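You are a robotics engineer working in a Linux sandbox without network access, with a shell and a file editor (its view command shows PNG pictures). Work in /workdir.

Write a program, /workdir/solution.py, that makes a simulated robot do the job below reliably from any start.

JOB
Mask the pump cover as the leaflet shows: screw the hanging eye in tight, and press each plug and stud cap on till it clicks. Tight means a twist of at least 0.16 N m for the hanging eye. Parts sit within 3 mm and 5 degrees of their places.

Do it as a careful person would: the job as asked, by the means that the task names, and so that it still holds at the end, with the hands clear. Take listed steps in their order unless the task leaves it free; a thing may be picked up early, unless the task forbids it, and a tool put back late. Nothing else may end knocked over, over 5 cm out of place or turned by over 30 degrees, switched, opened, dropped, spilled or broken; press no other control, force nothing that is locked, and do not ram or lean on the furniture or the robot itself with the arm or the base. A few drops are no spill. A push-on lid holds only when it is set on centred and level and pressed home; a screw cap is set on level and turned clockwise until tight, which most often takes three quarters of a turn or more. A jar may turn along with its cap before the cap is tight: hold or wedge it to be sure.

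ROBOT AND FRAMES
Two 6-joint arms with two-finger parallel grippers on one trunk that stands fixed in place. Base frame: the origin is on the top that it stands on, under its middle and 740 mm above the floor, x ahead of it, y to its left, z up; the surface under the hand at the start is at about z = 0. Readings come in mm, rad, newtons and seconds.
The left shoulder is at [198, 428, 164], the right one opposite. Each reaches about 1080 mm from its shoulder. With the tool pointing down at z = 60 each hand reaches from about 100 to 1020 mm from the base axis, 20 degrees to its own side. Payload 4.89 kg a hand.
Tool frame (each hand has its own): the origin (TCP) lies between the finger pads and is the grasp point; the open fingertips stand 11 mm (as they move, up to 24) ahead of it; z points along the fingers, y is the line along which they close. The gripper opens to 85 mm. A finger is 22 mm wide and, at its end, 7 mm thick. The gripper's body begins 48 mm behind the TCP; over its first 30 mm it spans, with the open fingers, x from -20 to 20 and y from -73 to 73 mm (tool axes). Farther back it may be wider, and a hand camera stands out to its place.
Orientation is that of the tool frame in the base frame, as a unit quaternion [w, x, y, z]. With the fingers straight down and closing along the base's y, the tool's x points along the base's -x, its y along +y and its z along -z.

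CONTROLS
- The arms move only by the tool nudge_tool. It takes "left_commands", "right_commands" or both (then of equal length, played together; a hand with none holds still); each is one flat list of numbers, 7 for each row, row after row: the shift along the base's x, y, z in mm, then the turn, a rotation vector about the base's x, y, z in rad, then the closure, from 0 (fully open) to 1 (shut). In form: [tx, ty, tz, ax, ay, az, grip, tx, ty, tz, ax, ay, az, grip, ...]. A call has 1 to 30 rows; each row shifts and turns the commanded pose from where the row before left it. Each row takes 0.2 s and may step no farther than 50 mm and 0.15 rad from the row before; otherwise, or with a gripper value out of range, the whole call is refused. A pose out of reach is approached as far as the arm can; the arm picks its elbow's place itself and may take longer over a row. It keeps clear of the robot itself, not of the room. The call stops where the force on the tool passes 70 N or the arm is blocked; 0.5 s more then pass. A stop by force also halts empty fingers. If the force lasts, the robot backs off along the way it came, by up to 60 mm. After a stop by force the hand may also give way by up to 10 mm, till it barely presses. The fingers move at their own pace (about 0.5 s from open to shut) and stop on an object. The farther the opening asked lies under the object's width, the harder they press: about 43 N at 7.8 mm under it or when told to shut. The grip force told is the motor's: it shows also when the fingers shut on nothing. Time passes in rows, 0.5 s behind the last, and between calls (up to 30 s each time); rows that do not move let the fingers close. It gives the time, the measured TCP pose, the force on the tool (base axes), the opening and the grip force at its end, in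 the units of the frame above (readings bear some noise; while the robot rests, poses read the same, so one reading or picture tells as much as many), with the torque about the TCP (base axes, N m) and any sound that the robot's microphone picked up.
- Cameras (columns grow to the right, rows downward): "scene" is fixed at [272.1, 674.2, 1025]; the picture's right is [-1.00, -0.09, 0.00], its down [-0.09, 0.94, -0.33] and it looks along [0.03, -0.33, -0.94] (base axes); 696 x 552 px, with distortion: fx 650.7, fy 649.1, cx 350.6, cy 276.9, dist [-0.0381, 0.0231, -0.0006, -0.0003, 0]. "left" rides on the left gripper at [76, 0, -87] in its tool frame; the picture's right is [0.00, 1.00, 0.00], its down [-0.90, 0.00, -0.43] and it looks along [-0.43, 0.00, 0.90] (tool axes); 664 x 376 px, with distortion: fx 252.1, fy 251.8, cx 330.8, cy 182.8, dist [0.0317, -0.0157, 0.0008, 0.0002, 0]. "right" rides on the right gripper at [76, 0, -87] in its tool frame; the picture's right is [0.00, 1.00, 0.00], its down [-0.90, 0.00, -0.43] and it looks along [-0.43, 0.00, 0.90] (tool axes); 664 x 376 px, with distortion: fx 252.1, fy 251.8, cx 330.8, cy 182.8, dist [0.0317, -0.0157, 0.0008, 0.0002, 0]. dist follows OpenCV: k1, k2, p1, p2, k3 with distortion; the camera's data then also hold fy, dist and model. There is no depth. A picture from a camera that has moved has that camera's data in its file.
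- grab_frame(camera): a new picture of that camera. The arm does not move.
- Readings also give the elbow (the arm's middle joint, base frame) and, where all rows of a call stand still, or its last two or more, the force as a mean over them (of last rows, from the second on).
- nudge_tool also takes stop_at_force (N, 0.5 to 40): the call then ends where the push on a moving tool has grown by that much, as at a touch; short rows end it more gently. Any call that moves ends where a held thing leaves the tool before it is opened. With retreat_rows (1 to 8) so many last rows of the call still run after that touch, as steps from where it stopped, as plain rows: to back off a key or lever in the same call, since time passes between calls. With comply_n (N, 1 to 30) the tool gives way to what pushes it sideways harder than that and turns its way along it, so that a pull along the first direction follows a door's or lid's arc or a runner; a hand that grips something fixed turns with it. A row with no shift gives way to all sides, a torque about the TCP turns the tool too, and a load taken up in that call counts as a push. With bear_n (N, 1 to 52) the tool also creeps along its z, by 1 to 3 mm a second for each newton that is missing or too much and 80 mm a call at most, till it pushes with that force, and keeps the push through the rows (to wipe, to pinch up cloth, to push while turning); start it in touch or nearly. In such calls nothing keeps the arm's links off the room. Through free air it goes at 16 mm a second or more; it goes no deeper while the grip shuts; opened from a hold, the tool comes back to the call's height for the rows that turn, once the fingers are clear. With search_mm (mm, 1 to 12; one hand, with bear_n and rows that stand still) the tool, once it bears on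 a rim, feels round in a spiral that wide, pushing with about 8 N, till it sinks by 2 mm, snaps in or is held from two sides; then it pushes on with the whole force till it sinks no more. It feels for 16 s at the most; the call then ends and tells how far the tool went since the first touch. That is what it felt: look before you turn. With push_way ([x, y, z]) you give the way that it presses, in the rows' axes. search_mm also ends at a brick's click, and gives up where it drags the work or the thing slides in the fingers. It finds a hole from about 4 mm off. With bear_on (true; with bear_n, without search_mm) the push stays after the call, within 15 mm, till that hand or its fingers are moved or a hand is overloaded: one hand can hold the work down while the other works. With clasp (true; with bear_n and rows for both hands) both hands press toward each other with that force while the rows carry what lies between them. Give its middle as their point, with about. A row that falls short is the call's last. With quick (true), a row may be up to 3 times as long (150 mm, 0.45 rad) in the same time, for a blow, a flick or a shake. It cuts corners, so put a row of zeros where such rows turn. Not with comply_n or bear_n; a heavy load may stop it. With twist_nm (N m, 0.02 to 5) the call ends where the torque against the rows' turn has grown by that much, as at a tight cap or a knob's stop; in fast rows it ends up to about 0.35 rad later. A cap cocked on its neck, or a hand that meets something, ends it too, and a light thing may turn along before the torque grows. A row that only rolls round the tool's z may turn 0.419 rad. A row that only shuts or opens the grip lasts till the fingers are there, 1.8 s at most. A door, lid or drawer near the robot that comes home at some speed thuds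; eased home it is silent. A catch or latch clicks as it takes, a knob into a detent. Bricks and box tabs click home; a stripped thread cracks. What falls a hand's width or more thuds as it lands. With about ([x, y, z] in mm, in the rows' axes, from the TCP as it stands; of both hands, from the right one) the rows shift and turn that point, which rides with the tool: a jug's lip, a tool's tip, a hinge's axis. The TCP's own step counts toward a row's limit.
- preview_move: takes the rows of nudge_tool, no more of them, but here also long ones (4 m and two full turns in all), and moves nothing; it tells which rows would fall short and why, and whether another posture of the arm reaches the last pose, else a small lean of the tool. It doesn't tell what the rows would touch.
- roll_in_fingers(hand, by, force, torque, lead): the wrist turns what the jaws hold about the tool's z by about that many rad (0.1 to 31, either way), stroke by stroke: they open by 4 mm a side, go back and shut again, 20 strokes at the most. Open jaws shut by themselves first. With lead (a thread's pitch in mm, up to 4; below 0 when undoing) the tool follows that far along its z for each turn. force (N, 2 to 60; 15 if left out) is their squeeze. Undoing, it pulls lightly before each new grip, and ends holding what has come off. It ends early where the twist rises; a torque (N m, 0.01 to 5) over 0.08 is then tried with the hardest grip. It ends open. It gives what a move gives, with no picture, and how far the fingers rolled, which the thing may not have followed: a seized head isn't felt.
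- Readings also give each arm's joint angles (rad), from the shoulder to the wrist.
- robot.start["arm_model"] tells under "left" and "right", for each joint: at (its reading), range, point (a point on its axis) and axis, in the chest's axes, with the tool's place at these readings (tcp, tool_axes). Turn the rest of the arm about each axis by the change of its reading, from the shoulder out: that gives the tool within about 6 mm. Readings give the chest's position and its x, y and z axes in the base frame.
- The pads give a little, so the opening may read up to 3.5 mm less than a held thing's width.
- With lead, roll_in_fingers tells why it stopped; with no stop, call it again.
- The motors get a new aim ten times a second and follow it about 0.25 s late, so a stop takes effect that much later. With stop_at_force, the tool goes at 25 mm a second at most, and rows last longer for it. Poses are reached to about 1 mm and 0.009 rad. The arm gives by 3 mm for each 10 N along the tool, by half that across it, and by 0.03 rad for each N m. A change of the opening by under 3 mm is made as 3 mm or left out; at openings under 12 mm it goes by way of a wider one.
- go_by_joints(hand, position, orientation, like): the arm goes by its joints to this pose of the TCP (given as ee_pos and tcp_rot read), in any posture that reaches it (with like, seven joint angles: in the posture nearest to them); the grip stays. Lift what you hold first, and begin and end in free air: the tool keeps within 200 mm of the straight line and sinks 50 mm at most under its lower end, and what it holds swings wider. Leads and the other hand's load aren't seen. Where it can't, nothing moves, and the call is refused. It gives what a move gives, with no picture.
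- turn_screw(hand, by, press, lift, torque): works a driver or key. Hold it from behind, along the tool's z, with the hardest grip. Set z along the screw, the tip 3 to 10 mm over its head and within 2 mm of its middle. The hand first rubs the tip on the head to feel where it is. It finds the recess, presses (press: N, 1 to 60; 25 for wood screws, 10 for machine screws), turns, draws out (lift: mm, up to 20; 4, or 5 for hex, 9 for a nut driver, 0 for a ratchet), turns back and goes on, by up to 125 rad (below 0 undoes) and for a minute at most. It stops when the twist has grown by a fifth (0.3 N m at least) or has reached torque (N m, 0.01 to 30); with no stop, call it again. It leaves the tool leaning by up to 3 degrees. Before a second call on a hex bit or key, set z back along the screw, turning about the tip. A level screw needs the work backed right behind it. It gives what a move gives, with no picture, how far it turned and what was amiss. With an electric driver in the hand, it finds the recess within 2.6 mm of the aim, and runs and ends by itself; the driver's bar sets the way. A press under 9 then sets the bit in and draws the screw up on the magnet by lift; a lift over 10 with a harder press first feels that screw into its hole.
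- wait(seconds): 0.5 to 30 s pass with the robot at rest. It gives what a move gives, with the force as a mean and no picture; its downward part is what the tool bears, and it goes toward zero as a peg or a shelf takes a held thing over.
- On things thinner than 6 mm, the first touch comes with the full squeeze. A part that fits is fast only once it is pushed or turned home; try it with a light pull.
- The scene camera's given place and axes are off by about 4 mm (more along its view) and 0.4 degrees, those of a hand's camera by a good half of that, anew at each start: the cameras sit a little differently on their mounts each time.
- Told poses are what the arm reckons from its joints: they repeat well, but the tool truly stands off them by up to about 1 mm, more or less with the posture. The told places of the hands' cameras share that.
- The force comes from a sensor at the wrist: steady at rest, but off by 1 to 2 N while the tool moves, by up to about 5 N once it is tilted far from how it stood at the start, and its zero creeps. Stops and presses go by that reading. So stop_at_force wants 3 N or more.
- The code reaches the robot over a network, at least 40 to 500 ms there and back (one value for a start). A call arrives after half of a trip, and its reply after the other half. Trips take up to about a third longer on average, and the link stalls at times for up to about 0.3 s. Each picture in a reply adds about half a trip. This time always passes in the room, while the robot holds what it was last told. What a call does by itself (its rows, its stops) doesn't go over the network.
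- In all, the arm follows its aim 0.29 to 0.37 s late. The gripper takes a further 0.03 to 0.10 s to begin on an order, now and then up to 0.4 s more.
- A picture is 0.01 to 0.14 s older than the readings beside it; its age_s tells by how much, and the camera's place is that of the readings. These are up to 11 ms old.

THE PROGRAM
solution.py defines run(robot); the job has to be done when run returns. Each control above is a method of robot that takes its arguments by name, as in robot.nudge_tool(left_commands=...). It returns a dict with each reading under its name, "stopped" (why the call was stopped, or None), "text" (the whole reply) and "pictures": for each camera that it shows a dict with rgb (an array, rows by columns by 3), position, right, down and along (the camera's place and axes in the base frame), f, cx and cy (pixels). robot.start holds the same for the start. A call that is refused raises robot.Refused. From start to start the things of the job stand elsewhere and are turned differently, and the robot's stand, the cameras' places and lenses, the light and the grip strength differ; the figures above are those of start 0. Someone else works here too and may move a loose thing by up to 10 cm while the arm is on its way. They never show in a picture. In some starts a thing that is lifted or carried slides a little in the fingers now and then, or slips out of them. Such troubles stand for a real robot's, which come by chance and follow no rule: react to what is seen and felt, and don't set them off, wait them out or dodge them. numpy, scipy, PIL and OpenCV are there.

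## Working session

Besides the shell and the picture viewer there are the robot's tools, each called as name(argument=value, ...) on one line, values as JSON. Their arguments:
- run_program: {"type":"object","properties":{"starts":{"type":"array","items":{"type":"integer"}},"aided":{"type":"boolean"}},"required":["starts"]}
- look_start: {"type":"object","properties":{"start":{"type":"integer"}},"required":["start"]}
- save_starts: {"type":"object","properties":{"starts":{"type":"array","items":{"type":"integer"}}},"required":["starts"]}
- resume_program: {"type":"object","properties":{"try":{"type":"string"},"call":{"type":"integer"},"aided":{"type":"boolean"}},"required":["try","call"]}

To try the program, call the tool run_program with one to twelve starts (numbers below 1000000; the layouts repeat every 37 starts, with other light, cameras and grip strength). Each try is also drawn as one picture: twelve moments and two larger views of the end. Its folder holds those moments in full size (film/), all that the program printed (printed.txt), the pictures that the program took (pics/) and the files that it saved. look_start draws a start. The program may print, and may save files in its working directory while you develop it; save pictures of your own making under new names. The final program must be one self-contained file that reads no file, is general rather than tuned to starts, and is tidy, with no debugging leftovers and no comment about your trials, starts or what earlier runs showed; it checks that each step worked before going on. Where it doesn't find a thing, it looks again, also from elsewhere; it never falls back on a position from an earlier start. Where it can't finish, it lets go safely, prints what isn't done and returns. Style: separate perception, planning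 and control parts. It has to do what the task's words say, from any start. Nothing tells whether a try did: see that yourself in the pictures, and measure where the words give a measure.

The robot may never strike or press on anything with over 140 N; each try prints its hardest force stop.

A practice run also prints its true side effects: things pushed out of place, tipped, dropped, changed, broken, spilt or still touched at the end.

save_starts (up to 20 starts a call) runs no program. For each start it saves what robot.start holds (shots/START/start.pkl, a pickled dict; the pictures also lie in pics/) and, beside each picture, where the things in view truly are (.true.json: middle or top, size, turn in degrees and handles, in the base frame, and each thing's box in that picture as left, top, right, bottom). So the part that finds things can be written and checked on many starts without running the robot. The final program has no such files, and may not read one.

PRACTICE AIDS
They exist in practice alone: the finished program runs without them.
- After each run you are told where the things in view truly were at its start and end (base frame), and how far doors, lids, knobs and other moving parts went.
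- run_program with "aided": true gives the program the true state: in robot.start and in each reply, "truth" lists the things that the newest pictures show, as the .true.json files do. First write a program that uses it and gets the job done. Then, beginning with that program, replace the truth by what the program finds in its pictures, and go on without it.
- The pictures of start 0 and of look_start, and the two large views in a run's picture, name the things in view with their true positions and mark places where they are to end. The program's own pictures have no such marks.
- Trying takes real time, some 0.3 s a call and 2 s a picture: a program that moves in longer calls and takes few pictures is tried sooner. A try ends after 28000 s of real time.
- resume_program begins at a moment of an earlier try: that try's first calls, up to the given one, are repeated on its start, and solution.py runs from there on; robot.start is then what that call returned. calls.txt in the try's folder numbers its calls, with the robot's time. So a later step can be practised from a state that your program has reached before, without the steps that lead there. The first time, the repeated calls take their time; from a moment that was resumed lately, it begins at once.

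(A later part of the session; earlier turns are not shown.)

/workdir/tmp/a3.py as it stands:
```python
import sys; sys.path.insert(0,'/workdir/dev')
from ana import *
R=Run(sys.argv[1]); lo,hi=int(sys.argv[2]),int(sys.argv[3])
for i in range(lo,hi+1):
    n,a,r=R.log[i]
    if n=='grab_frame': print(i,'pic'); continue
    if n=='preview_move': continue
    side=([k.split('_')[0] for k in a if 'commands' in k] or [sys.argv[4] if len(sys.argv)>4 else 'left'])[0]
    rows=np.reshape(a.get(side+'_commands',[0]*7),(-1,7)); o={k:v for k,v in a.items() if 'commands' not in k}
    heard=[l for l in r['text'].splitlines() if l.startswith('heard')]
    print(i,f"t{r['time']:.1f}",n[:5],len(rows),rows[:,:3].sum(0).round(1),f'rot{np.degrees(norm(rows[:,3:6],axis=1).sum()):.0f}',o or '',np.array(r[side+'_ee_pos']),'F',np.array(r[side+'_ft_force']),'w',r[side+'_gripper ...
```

run_program(starts=[12,13,14,18,19,20,21,23,24,26,27,28], aided=true)

```text
start 12: the program ran to its end; ended at 932 s after 541 calls; force stops 0; side effects: none; picture: runs/027_start12/film.png
truly, at the start (base frame, mm): pump cover middle [283.0, 212.0, 25.0], turned -135.0 degrees; large plug middle [590.0, 333.0, 17.0], turned 2.0 degrees; small plug middle [242.0, 348.0, 7.0], turned 19.0 degrees; small plug middle [467.0, 196.0, 7.0], turned -172.0 degrees; stud cap middle [232.0, 57.0, 7.0], turned 117.0 degrees; stud cap middle [390.0, 177.0, 7.0], turned 179.0 degrees; stud cap middle [164.0, -60.0, 7.0], turned -66.0 degrees; hanging eye middle [408.0, 411.0, 36.0], turned -47.0 degrees; leaflet middle [534.0, 19.0, 133.0], turned -122.0 degrees; plug block middle [416.0, 371.0, 11.0], turned -135.0 degrees; peg board middle [124.0, 67.0, 11.0], turned -135.0 degrees
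truly, at the end (base frame, mm): pump cover middle [282.0, 212.0, 25.0], turned -136.0 degrees; large plug middle [274.0, 220.0, 53.0], turned -43.0 degrees; small plug middle [331.0, 259.0, 42.0], turned 53.0 degrees; small plug middle [234.0, 164.0, 42.0], turned -142.0 degrees; stud cap middle [308.0, 308.0, 30.0], turned 67.0 degrees; stud cap middle [185.0, 188.0, 30.0], turned 162.0 degrees; stud cap middle [257.0, 115.0, 30.0], turned 179.0 degrees; stud cap middle [380.0, 235.0, 30.0], turned 72.0 degrees; hanging eye middle [319.0, 175.0, 45.0], turned -95.0 degrees; peg board middle [124.0, 67.0, 11.0], turned -135.0 degrees; leaflet middle [534.0, 19.0, 133.0], turned -122.0 degrees; plug block middle [416.0, 371.0, 11.0], turned -135.0 degrees
wall 898 cpu 81 calls 542 failures ['inspect the stud cap is not where it was seen']

start 13: the program ran to its end; ended at 1197 s after 697 calls; force stops 1, the hardest at 72 N; side effects: none; picture: runs/027_start13/film.png
truly, at the start (base frame, mm): pump cover middle [247.0, 247.0, 25.0], turned -135.0 degrees; large plug middle [338.0, 535.0, 17.0], turned 55.0 degrees; small plug middle [333.0, 121.0, 7.0], turned 25.0 degrees; small plug middle [438.0, 300.0, 7.0], turned -76.0 degrees; stud cap middle [76.0, 21.0, 7.0], turned -130.0 degrees; stud cap middle [173.0, 26.0, 7.0], turned 129.0 degrees; stud cap middle [127.0, -24.0, 7.0], turned 54.0 degrees; stud cap middle [146.0, 285.0, 7.0], turned 9.0 degrees; hanging eye middle [383.0, 224.0, 8.0], turned 118.0 degrees; leaflet middle [483.0, 39.0, 133.0], turned -143.0 degrees; plug block middle [396.0, 410.0, 11.0], turned -135.0 degrees
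truly, at the end (base frame, mm): pump cover middle [247.0, 248.0, 25.0], turned -135.0 degrees; large plug middle [239.0, 256.0, 53.0], turned -4.0 degrees; small plug middle [199.0, 200.0, 42.0], turned -159.0 degrees; small plug middle [295.0, 296.0, 42.0], turned 35.0 degrees; stud cap middle [76.0, 21.0, 7.0], turned -130.0 degrees; stud cap middle [173.0, 26.0, 7.0], turned 129.0 degrees; stud cap middle [344.0, 273.0, 30.0], turned -27.0 degrees; stud cap middle [146.0, 285.0, 7.0], turned 9.0 degrees; hanging eye middle [284.0, 211.0, 45.0], turned -68.0 degrees; plug block middle [396.0, 410.0, 11.0], turned -135.0 degrees; leaflet middle [483.0, 39.0, 133.0], turned -143.0 degrees; peg board middle [64.0, 121.0, 11.0], turned -129.0 degrees
Giving up: the stud cap did not click.
Not done: 4 x stud cap.
wall 1113 cpu 72 calls 698 failures ['press a move fell short: stopped in row 3 (left hand): the force on the tool passed its limit at 72 N (the readings are from after the stop); the commanded pose is now the measured one', 'press the stud cap did not click', 'press the stud cap did not click', 'press the stud cap did not click', 'press the stud cap did not click', 'press the stud cap did not click', 'press the stud cap did not click', 'press the stud cap did not click', 'press the stud cap did not click', 'press the stud cap did not click', 'press the stud cap did not click', 'press the stud cap did not click', 'press the stud cap did not click', 'press the stud cap did not click']

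start 14: the program ran to its end; ended at 1286 s after 833 calls; force stops 0; side effects: none; picture: runs/027_start14/film.png
truly, at the start (base frame, mm): pump cover middle [222.0, -316.0, 25.0], turned 128.0 degrees; large plug middle [315.0, -134.0, 17.0], turned 114.0 degrees; small plug middle [381.0, -234.0, 7.0], turned 1.0 degrees; stud cap middle [320.0, -448.0, 7.0], turned 153.0 degrees; stud cap middle [397.0, -492.0, 19.0], turned 80.0 degrees; stud cap middle [504.0, -371.0, 7.0], turned 85.0 degrees; stud cap middle [518.0, -418.0, 7.0], turned 133.0 degrees; hanging eye middle [205.0, -49.0, 8.0], turned -81.0 degrees; leaflet middle [577.0, -149.0, 133.0], turned -37.0 degrees; peg board middle [424.0, -478.0, 11.0], turned -48.0 degrees
truly, at the end (base frame, mm): pump cover middle [221.0, -317.0, 25.0], turned 128.0 degrees; large plug middle [231.0, -309.0, 53.0], turned 3.0 degrees; small plug middle [179.0, -263.0, 42.0], turned 43.0 degrees; small plug middle [263.0, -370.0, 42.0], turned -78.0 degrees; stud cap middle [128.0, -280.0, 30.0], turned -178.0 degrees; stud cap middle [314.0, -353.0, 30.0], turned -71.0 degrees; stud cap middle [234.0, -416.0, 30.0], turned -41.0 degrees; stud cap middle [208.0, -217.0, 30.0], turned 86.0 degrees; hanging eye middle [180.0, -349.0, 45.0], turned -30.0 degrees; peg board middle [424.0, -478.0, 11.0], turned -48.0 degrees; leaflet middle [577.0, -149.0, 133.0], turned -37.0 degrees; plug block middle [120.0, -134.0, 11.0], turned -45.0 degrees
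wall 1208 cpu 97 calls 834 failures ['fit_next no free way to park the arm', 'fit_next no free way to park the arm']

start 18: the program ran to its end; ended at 1134 s after 610 calls; force stops 0; side effects: none; picture: runs/027_start18/film.png
truly, at the start (base frame, mm): pump cover middle [283.0, 283.0, 25.0], turned -135.0 degrees; large plug middle [476.0, 333.0, 17.0], turned 95.0 degrees; small plug middle [627.0, 448.0, 7.0], turned -16.0 degrees; small plug middle [255.0, 470.0, 7.0], turned -12.0 degrees; stud cap middle [170.0, 9.0, 7.0], turned 45.0 degrees; stud cap middle [136.0, 83.0, 12.0], turned -88.0 degrees; stud cap middle [227.0, 373.0, 7.0], turned 15.0 degrees; hanging eye middle [358.0, 201.0, 8.0], turned 118.0 degrees; plug block middle [431.0, 446.0, 11.0], turned -135.0 degrees; leaflet middle [445.0, 66.0, 133.0], turned -133.0 degrees
truly, at the end (base frame, mm): pump cover middle [283.0, 283.0, 25.0], turned -135.0 degrees; large plug middle [274.0, 291.0, 53.0], turned 52.0 degrees; small plug middle [331.0, 331.0, 42.0], turned 69.0 degrees; small plug middle [235.0, 235.0, 42.0], turned 16.0 degrees; stud cap middle [258.0, 186.0, 30.0], turned -93.0 degrees; stud cap middle [308.0, 380.0, 30.0], turned 16.0 degrees; stud cap middle [186.0, 258.0, 30.0], turned -3.0 degrees; stud cap middle [380.0, 308.0, 30.0], turned 31.0 degrees; hanging eye middle [320.0, 246.0, 45.0], turned -52.0 degrees; leaflet middle [445.0, 66.0, 133.0], turned -133.0 degrees; peg board middle [86.0, 136.0, 11.0], turned -137.0 degrees; plug block middle [431.0, 446.0, 11.0], turned -135.0 degrees
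wall 1106 cpu 109 calls 611 failures ['lay the part slipped out of the fingers', 'hover_over the part slipped out of the fingers']

start 19: the program did not end by itself; ended at 24360 s after 18990 calls; force stops 0; side effects: mask cap1 is still touched; picture: runs/027_start19/film.png
truly, at the start (base frame, mm): pump cover middle [264.0, 214.0, 25.0], turned 138.0 degrees; large plug middle [435.0, 268.0, 17.0], turned 115.0 degrees; small plug middle [400.0, 601.0, 7.0], turned -15.0 degrees; small plug middle [616.0, 455.0, 7.0], turned 156.0 degrees; stud cap middle [240.0, 76.0, 7.0], turned 35.0 degrees; stud cap middle [249.0, 390.0, 7.0], turned 56.0 degrees; hanging eye middle [462.0, 478.0, 8.0], turned 36.0 degrees; leaflet middle [440.0, -5.0, 133.0], turned -122.0 degrees
truly, at the end (base frame, mm): pump cover middle [266.0, 213.0, 25.0], turned 138.0 degrees; large plug middle [274.0, 221.0, 53.0], turned 118.0 degrees; small plug middle [216.0, 258.0, 42.0], turned -121.0 degrees; small plug middle [317.0, 167.0, 42.0], turned -180.0 degrees; stud cap middle [236.0, 308.0, 30.0], turned -1.0 degrees; stud cap middle [168.0, 232.0, 30.0], turned -73.0 degrees; stud cap middle [365.0, 193.0, 30.0], turned 96.0 degrees; stud cap middle [85.0, 40.0, 7.0], turned -150.0 degrees; hanging eye middle [232.0, 174.0, 45.0], turned 174.0 degrees; peg board middle [124.0, 138.0, 11.0], turned -135.0 degrees; plug block middle [397.0, 426.0, 11.0], turned -144.0 degrees; leaflet middle [440.0, -5.0, 133.0], turned -122.0 degrees

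start 20: the program ran to its end; ended at 726 s after 251 calls; force stops 0; side effects: none; picture: runs/027_start20/film.png
truly, at the start (base frame, mm): pump cover middle [329.0, 231.0, 25.0], turned -144.0 degrees; large plug middle [316.0, 551.0, 17.0], turned -44.0 degrees; small plug middle [213.0, 393.0, 7.0], turned -73.0 degrees; small plug middle [495.0, 343.0, 7.0], turned -72.0 degrees; stud cap middle [31.0, 219.0, 7.0], turned -23.0 degrees; stud cap middle [148.0, 319.0, 7.0], turned 104.0 degrees; stud cap middle [172.0, 98.0, 7.0], turned -48.0 degrees; hanging eye middle [316.0, 422.0, 8.0], turned 50.0 degrees; leaflet middle [511.0, 93.0, 133.0], turned -131.0 degrees; peg board middle [86.0, 112.0, 11.0], turned -135.0 degrees
truly, at the end (base frame, mm): pump cover middle [330.0, 229.0, 25.0], turned -144.0 degrees; large plug middle [323.0, 239.0, 53.0], turned -143.0 degrees; small plug middle [213.0, 393.0, 7.0], turned -73.0 degrees; small plug middle [495.0, 343.0, 7.0], turned -72.0 degrees; stud cap middle [31.0, 219.0, 7.0], turned -23.0 degrees; stud cap middle [148.0, 319.0, 7.0], turned 104.0 degrees; stud cap middle [172.0, 98.0, 7.0], turned -48.0 degrees; stud cap middle [164.0, 61.0, 7.0], turned 146.0 degrees; hanging eye middle [361.0, 187.0, 45.0], turned -39.0 degrees; leaflet middle [511.0, 93.0, 133.0], turned -131.0 degrees; plug block middle [431.0, 446.0, 11.0], turned -135.0 degrees; peg board middle [86.0, 112.0, 11.0], turned -135.0 degrees
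Giving up: no way to take the small plug.
Not done: 2 x small plug.
Not done: 4 x stud cap.
wall 991 cpu 337 calls 252 failures ['taking no way to take the small plug', 'taking no way to take the small plug', 'taking no way to take the small plug', 'taking no way to take the small plug', 'taking no way to take the small plug', 'taking no way to take the small plug', 'taking no way to take the small plug', 'taking no way to take the small plug', 'taking no way to take the small plug', 'taking no way to take the small plug', 'taking no way to take the small plug', 'taking no way to take the small plug', 'taking no way to take the small plug', 'taking no way to take the small plug']

start 21: the program ran to its end; ended at 894 s after 531 calls; force stops 0; side effects: none; picture: runs/027_start21/film.png
truly, at the start (base frame, mm): pump cover middle [316.0, 203.0, 25.0], turned 149.0 degrees; large plug middle [277.0, 403.0, 17.0], turned 15.0 degrees; small plug middle [502.0, 199.0, 7.0], turned 74.0 degrees; small plug middle [540.0, 448.0, 7.0], turned 17.0 degrees; stud cap middle [119.0, 204.0, 7.0], turned 159.0 degrees; stud cap middle [219.0, 28.0, 7.0], turned -171.0 degrees; stud cap middle [105.0, -56.0, 7.0], turned -104.0 degrees; stud cap middle [195.0, 299.0, 7.0], turned -43.0 degrees; hanging eye middle [488.0, 289.0, 8.0], turned 84.0 degrees; leaflet middle [497.0, -11.0, 133.0], turned -138.0 degrees; plug block middle [431.0, 375.0, 11.0], turned -135.0 degrees; peg board middle [135.0, 116.0, 11.0], turned -137.0 degrees
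truly, at the end (base frame, mm): pump cover middle [316.0, 203.0, 25.0], turned 148.0 degrees; large plug middle [322.0, 214.0, 53.0], turned -19.0 degrees; small plug middle [258.0, 239.0, 42.0], turned -158.0 degrees; small plug middle [374.0, 168.0, 42.0], turned 11.0 degrees; stud cap middle [362.0, 115.0, 30.0], turned 117.0 degrees; stud cap middle [270.0, 292.0, 30.0], turned 61.0 degrees; stud cap middle [416.0, 202.0, 30.0], turned 91.0 degrees; stud cap middle [216.0, 205.0, 30.0], turned -88.0 degrees; hanging eye middle [289.0, 159.0, 45.0], turned -23.0 degrees; leaflet middle [497.0, -11.0, 133.0], turned -138.0 degrees; peg board middle [135.0, 116.0, 11.0], turned -137.0 degrees; plug block middle [431.0, 375.0, 11.0], turned -135.0 degrees
wall 933 cpu 98 calls 532 failures []

start 23: the program ran to its end; ended at 332 s after 199 calls; force stops 0; side effects: none; picture: runs/027_start23/film.png
truly, at the start (base frame, mm): pump cover middle [296.0, 248.0, 25.0], turned -131.0 degrees; large plug middle [504.0, 337.0, 17.0], turned 21.0 degrees; small plug middle [201.0, 401.0, 7.0], turned -117.0 degrees; small plug middle [575.0, 400.0, 7.0], turned 131.0 degrees; stud cap middle [110.0, 259.0, 7.0], turned -115.0 degrees; stud cap middle [197.0, 69.0, 7.0], turned -132.0 degrees; stud cap middle [162.0, 110.0, 7.0], turned 28.0 degrees; hanging eye middle [273.0, 422.0, 8.0], turned 50.0 degrees; leaflet middle [565.0, 152.0, 133.0], turned -137.0 degrees; plug block middle [431.0, 446.0, 11.0], turned -135.0 degrees
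truly, at the end (base frame, mm): pump cover middle [296.0, 248.0, 25.0], turned -131.0 degrees; large plug middle [504.0, 337.0, 17.0], turned 21.0 degrees; small plug middle [201.0, 401.0, 7.0], turned -117.0 degrees; small plug middle [575.0, 400.0, 7.0], turned 131.0 degrees; stud cap middle [110.0, 259.0, 7.0], turned -115.0 degrees; stud cap middle [22.0, 169.0, 19.0], turned -45.0 degrees; stud cap middle [197.0, 69.0, 7.0], turned -132.0 degrees; stud cap middle [162.0, 110.0, 7.0], turned 28.0 degrees; hanging eye middle [336.0, 203.0, 51.0], turned -38.0 degrees; plug block middle [431.0, 446.0, 11.0], turned -135.0 degrees; leaflet middle [565.0, 152.0, 133.0], turned -137.0 degrees; peg board middle [66.0, 138.0, 11.0], turned -112.0 degrees
Giving up: no way to take the hanging eye.
Not done: 1 x hanging eye.
Not done: 1 x large plug.
Not done: 2 x small plug.
Not done: 4 x stud cap.
wall 390 cpu 91 calls 200 failures ['screw the fingers met something on their way to the eye', 'inspect the hanging eye is not where it was seen', 'inspect the hanging eye is not where it was seen', 'inspect the hanging eye is not where it was seen', 'taking no way to take the hanging eye', 'taking no way to take the hanging eye', 'taking no way to take the hanging eye', 'taking no way to take the hanging eye', 'taking no way to take the hanging eye', 'taking no way to take the hanging eye', 'taking no way to take the hanging eye', 'taking no way to take the hanging eye', 'taking no way to take the hanging eye', 'taking no way to take the hanging eye']

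start 24: the program ran to its end; ended at 1131 s after 627 calls; force stops 0; side effects: none; picture: runs/027_start24/film.png
truly, at the start (base frame, mm): pump cover middle [281.0, 325.0, 25.0], turned -52.0 degrees; large plug middle [183.0, 500.0, 17.0], turned -165.0 degrees; small plug middle [612.0, 322.0, 7.0], turned -116.0 degrees; small plug middle [274.0, 117.0, 7.0], turned 61.0 degrees; stud cap middle [53.0, 169.0, 7.0], turned 5.0 degrees; stud cap middle [186.0, 28.0, 7.0], turned -173.0 degrees; stud cap middle [83.0, 233.0, 7.0], turned 20.0 degrees; stud cap middle [385.0, 209.0, 7.0], turned -65.0 degrees; hanging eye middle [579.0, 493.0, 8.0], turned -7.0 degrees; leaflet middle [486.0, 32.0, 133.0], turned -132.0 degrees; plug block middle [487.0, 455.0, 11.0], turned -134.0 degrees; peg board middle [133.0, 124.0, 11.0], turned -118.0 degrees
truly, at the end (base frame, mm): pump cover middle [282.0, 325.0, 25.0], turned -52.0 degrees; large plug middle [273.0, 317.0, 53.0], turned 172.0 degrees; small plug middle [324.0, 271.0, 42.0], turned -86.0 degrees; small plug middle [240.0, 378.0, 42.0], turned -91.0 degrees; stud cap middle [189.0, 361.0, 30.0], turned 102.0 degrees; stud cap middle [269.0, 424.0, 30.0], turned -39.0 degrees; stud cap middle [375.0, 288.0, 30.0], turned 40.0 degrees; stud cap middle [295.0, 225.0, 30.0], turned -99.0 degrees; hanging eye middle [323.0, 356.0, 45.0], turned 7.0 degrees; peg board middle [133.0, 124.0, 11.0], turned -118.0 degrees; leaflet middle [486.0, 32.0, 133.0], turned -132.0 degrees; plug block middle [487.0, 455.0, 11.0], turned -134.0 degrees
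wall 1091 cpu 100 calls 628 failures []

start 26: the program ran to its end; ended at 861 s after 533 calls; force stops 0; side effects: none; picture: runs/027_start26/film.png
truly, at the start (base frame, mm): pump cover middle [307.0, -200.0, 25.0], turned -44.0 degrees; large plug middle [-24.0, -233.0, 17.0], turned 60.0 degrees; small plug middle [115.0, -281.0, 7.0], turned 44.0 degrees; small plug middle [212.0, 75.0, 7.0], turned 39.0 degrees; stud cap middle [531.0, -333.0, 7.0], turned -3.0 degrees; stud cap middle [448.0, -283.0, 7.0], turned 145.0 degrees; stud cap middle [558.0, -400.0, 7.0], turned 154.0 degrees; stud cap middle [324.0, -405.0, 7.0], turned 57.0 degrees; hanging eye middle [235.0, -36.0, 8.0], turned 15.0 degrees; leaflet middle [587.0, -95.0, 133.0], turned -48.0 degrees; peg board middle [428.0, -371.0, 11.0], turned -45.0 degrees
truly, at the end (base frame, mm): pump cover middle [307.0, -199.0, 25.0], turned -44.0 degrees; large plug middle [299.0, -208.0, 53.0], turned 60.0 degrees; small plug middle [356.0, -247.0, 42.0], turned 39.0 degrees; small plug middle [259.0, -152.0, 42.0], turned 69.0 degrees; stud cap middle [404.0, -223.0, 30.0], turned -75.0 degrees; stud cap middle [210.0, -176.0, 30.0], turned 91.0 degrees; stud cap middle [333.0, -296.0, 30.0], turned -86.0 degrees; stud cap middle [282.0, -103.0, 30.0], turned 75.0 degrees; hanging eye middle [344.0, -162.0, 45.0], turned 8.0 degrees; leaflet middle [587.0, -95.0, 133.0], turned -48.0 degrees; peg board middle [428.0, -371.0, 11.0], turned -45.0 degrees; plug block middle [120.0, -64.0, 11.0], turned -45.0 degrees
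wall 925 cpu 102 calls 534 failures []

start 27: the program ran to its end; ended at 1095 s after 678 calls; force stops 0; side effects: none; picture: runs/027_start27/film.png
truly, at the start (base frame, mm): pump cover middle [279.0, -217.0, 25.0], turned -48.0 degrees; large plug middle [-50.0, -95.0, 17.0], turned 33.0 degrees; small plug middle [132.0, -266.0, 7.0], turned -74.0 degrees; small plug middle [42.0, -267.0, 7.0], turned -26.0 degrees; stud cap middle [218.0, -328.0, 7.0], turned -66.0 degrees; stud cap middle [381.0, -171.0, 7.0], turned -48.0 degrees; stud cap middle [401.0, -382.0, 19.0], turned 36.0 degrees; stud cap middle [473.0, -250.0, 7.0], turned 135.0 degrees; hanging eye middle [290.0, -54.0, 8.0], turned 11.0 degrees; leaflet middle [472.0, 8.0, 133.0], turned -41.0 degrees; peg board middle [380.0, -448.0, 11.0], turned -71.0 degrees
truly, at the end (base frame, mm): pump cover middle [279.0, -217.0, 25.0], turned -48.0 degrees; large plug middle [270.0, -225.0, 53.0], turned -89.0 degrees; small plug middle [233.0, -166.0, 42.0], turned 153.0 degrees; small plug middle [325.0, -267.0, 42.0], turned -65.0 degrees; stud cap middle [259.0, -119.0, 30.0], turned 56.0 degrees; stud cap middle [183.0, -187.0, 30.0], turned 100.0 degrees; stud cap middle [375.0, -246.0, 30.0], turned -75.0 degrees; stud cap middle [299.0, -315.0, 30.0], turned -76.0 degrees; hanging eye middle [317.0, -182.0, 45.0], turned -97.0 degrees; plug block middle [120.0, -64.0, 11.0], turned -45.0 degrees; peg board middle [380.0, -448.0, 11.0], turned -71.0 degrees; leaflet middle [472.0, 8.0, 133.0], turned -41.0 degrees
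wall 1079 cpu 134 calls 679 failures ['hover_over no free way for the arm']

start 28: the program ran to its end; ended at 899 s after 550 calls; force stops 0; side effects: none; picture: runs/027_start28/film.png
truly, at the start (base frame, mm): pump cover middle [275.0, 219.0, 25.0], turned 134.0 degrees; large plug middle [424.0, 297.0, 17.0], turned -112.0 degrees; small plug middle [355.0, 465.0, 7.0], turned 133.0 degrees; small plug middle [337.0, 324.0, 7.0], turned -85.0 degrees; stud cap middle [199.0, 46.0, 7.0], turned -178.0 degrees; stud cap middle [256.0, 448.0, 7.0], turned -31.0 degrees; stud cap middle [211.0, 100.0, 7.0], turned -14.0 degrees; hanging eye middle [497.0, 326.0, 8.0], turned 48.0 degrees; leaflet middle [582.0, 162.0, 133.0], turned -138.0 degrees; plug block middle [500.0, 431.0, 11.0], turned -136.0 degrees
truly, at the end (base frame, mm): pump cover middle [274.0, 220.0, 25.0], turned 134.0 degrees; large plug middle [283.0, 228.0, 53.0], turned -144.0 degrees; small plug middle [321.0, 171.0, 42.0], turned -159.0 degrees; small plug middle [227.0, 269.0, 42.0], turned -144.0 degrees; stud cap middle [370.0, 194.0, 30.0], turned 88.0 degrees; stud cap middle [297.0, 123.0, 30.0], turned -85.0 degrees; stud cap middle [177.0, 246.0, 30.0], turned -174.0 degrees; stud cap middle [251.0, 317.0, 30.0], turned 1.0 degrees; hanging eye middle [237.0, 184.0, 45.0], turned -43.0 degrees; plug block middle [500.0, 431.0, 11.0], turned -136.0 degrees; peg board middle [124.0, 138.0, 11.0], turned -135.0 degrees; leaflet middle [582.0, 162.0, 133.0], turned -138.0 degrees
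wall 912 cpu 96 calls 551 failures []
```

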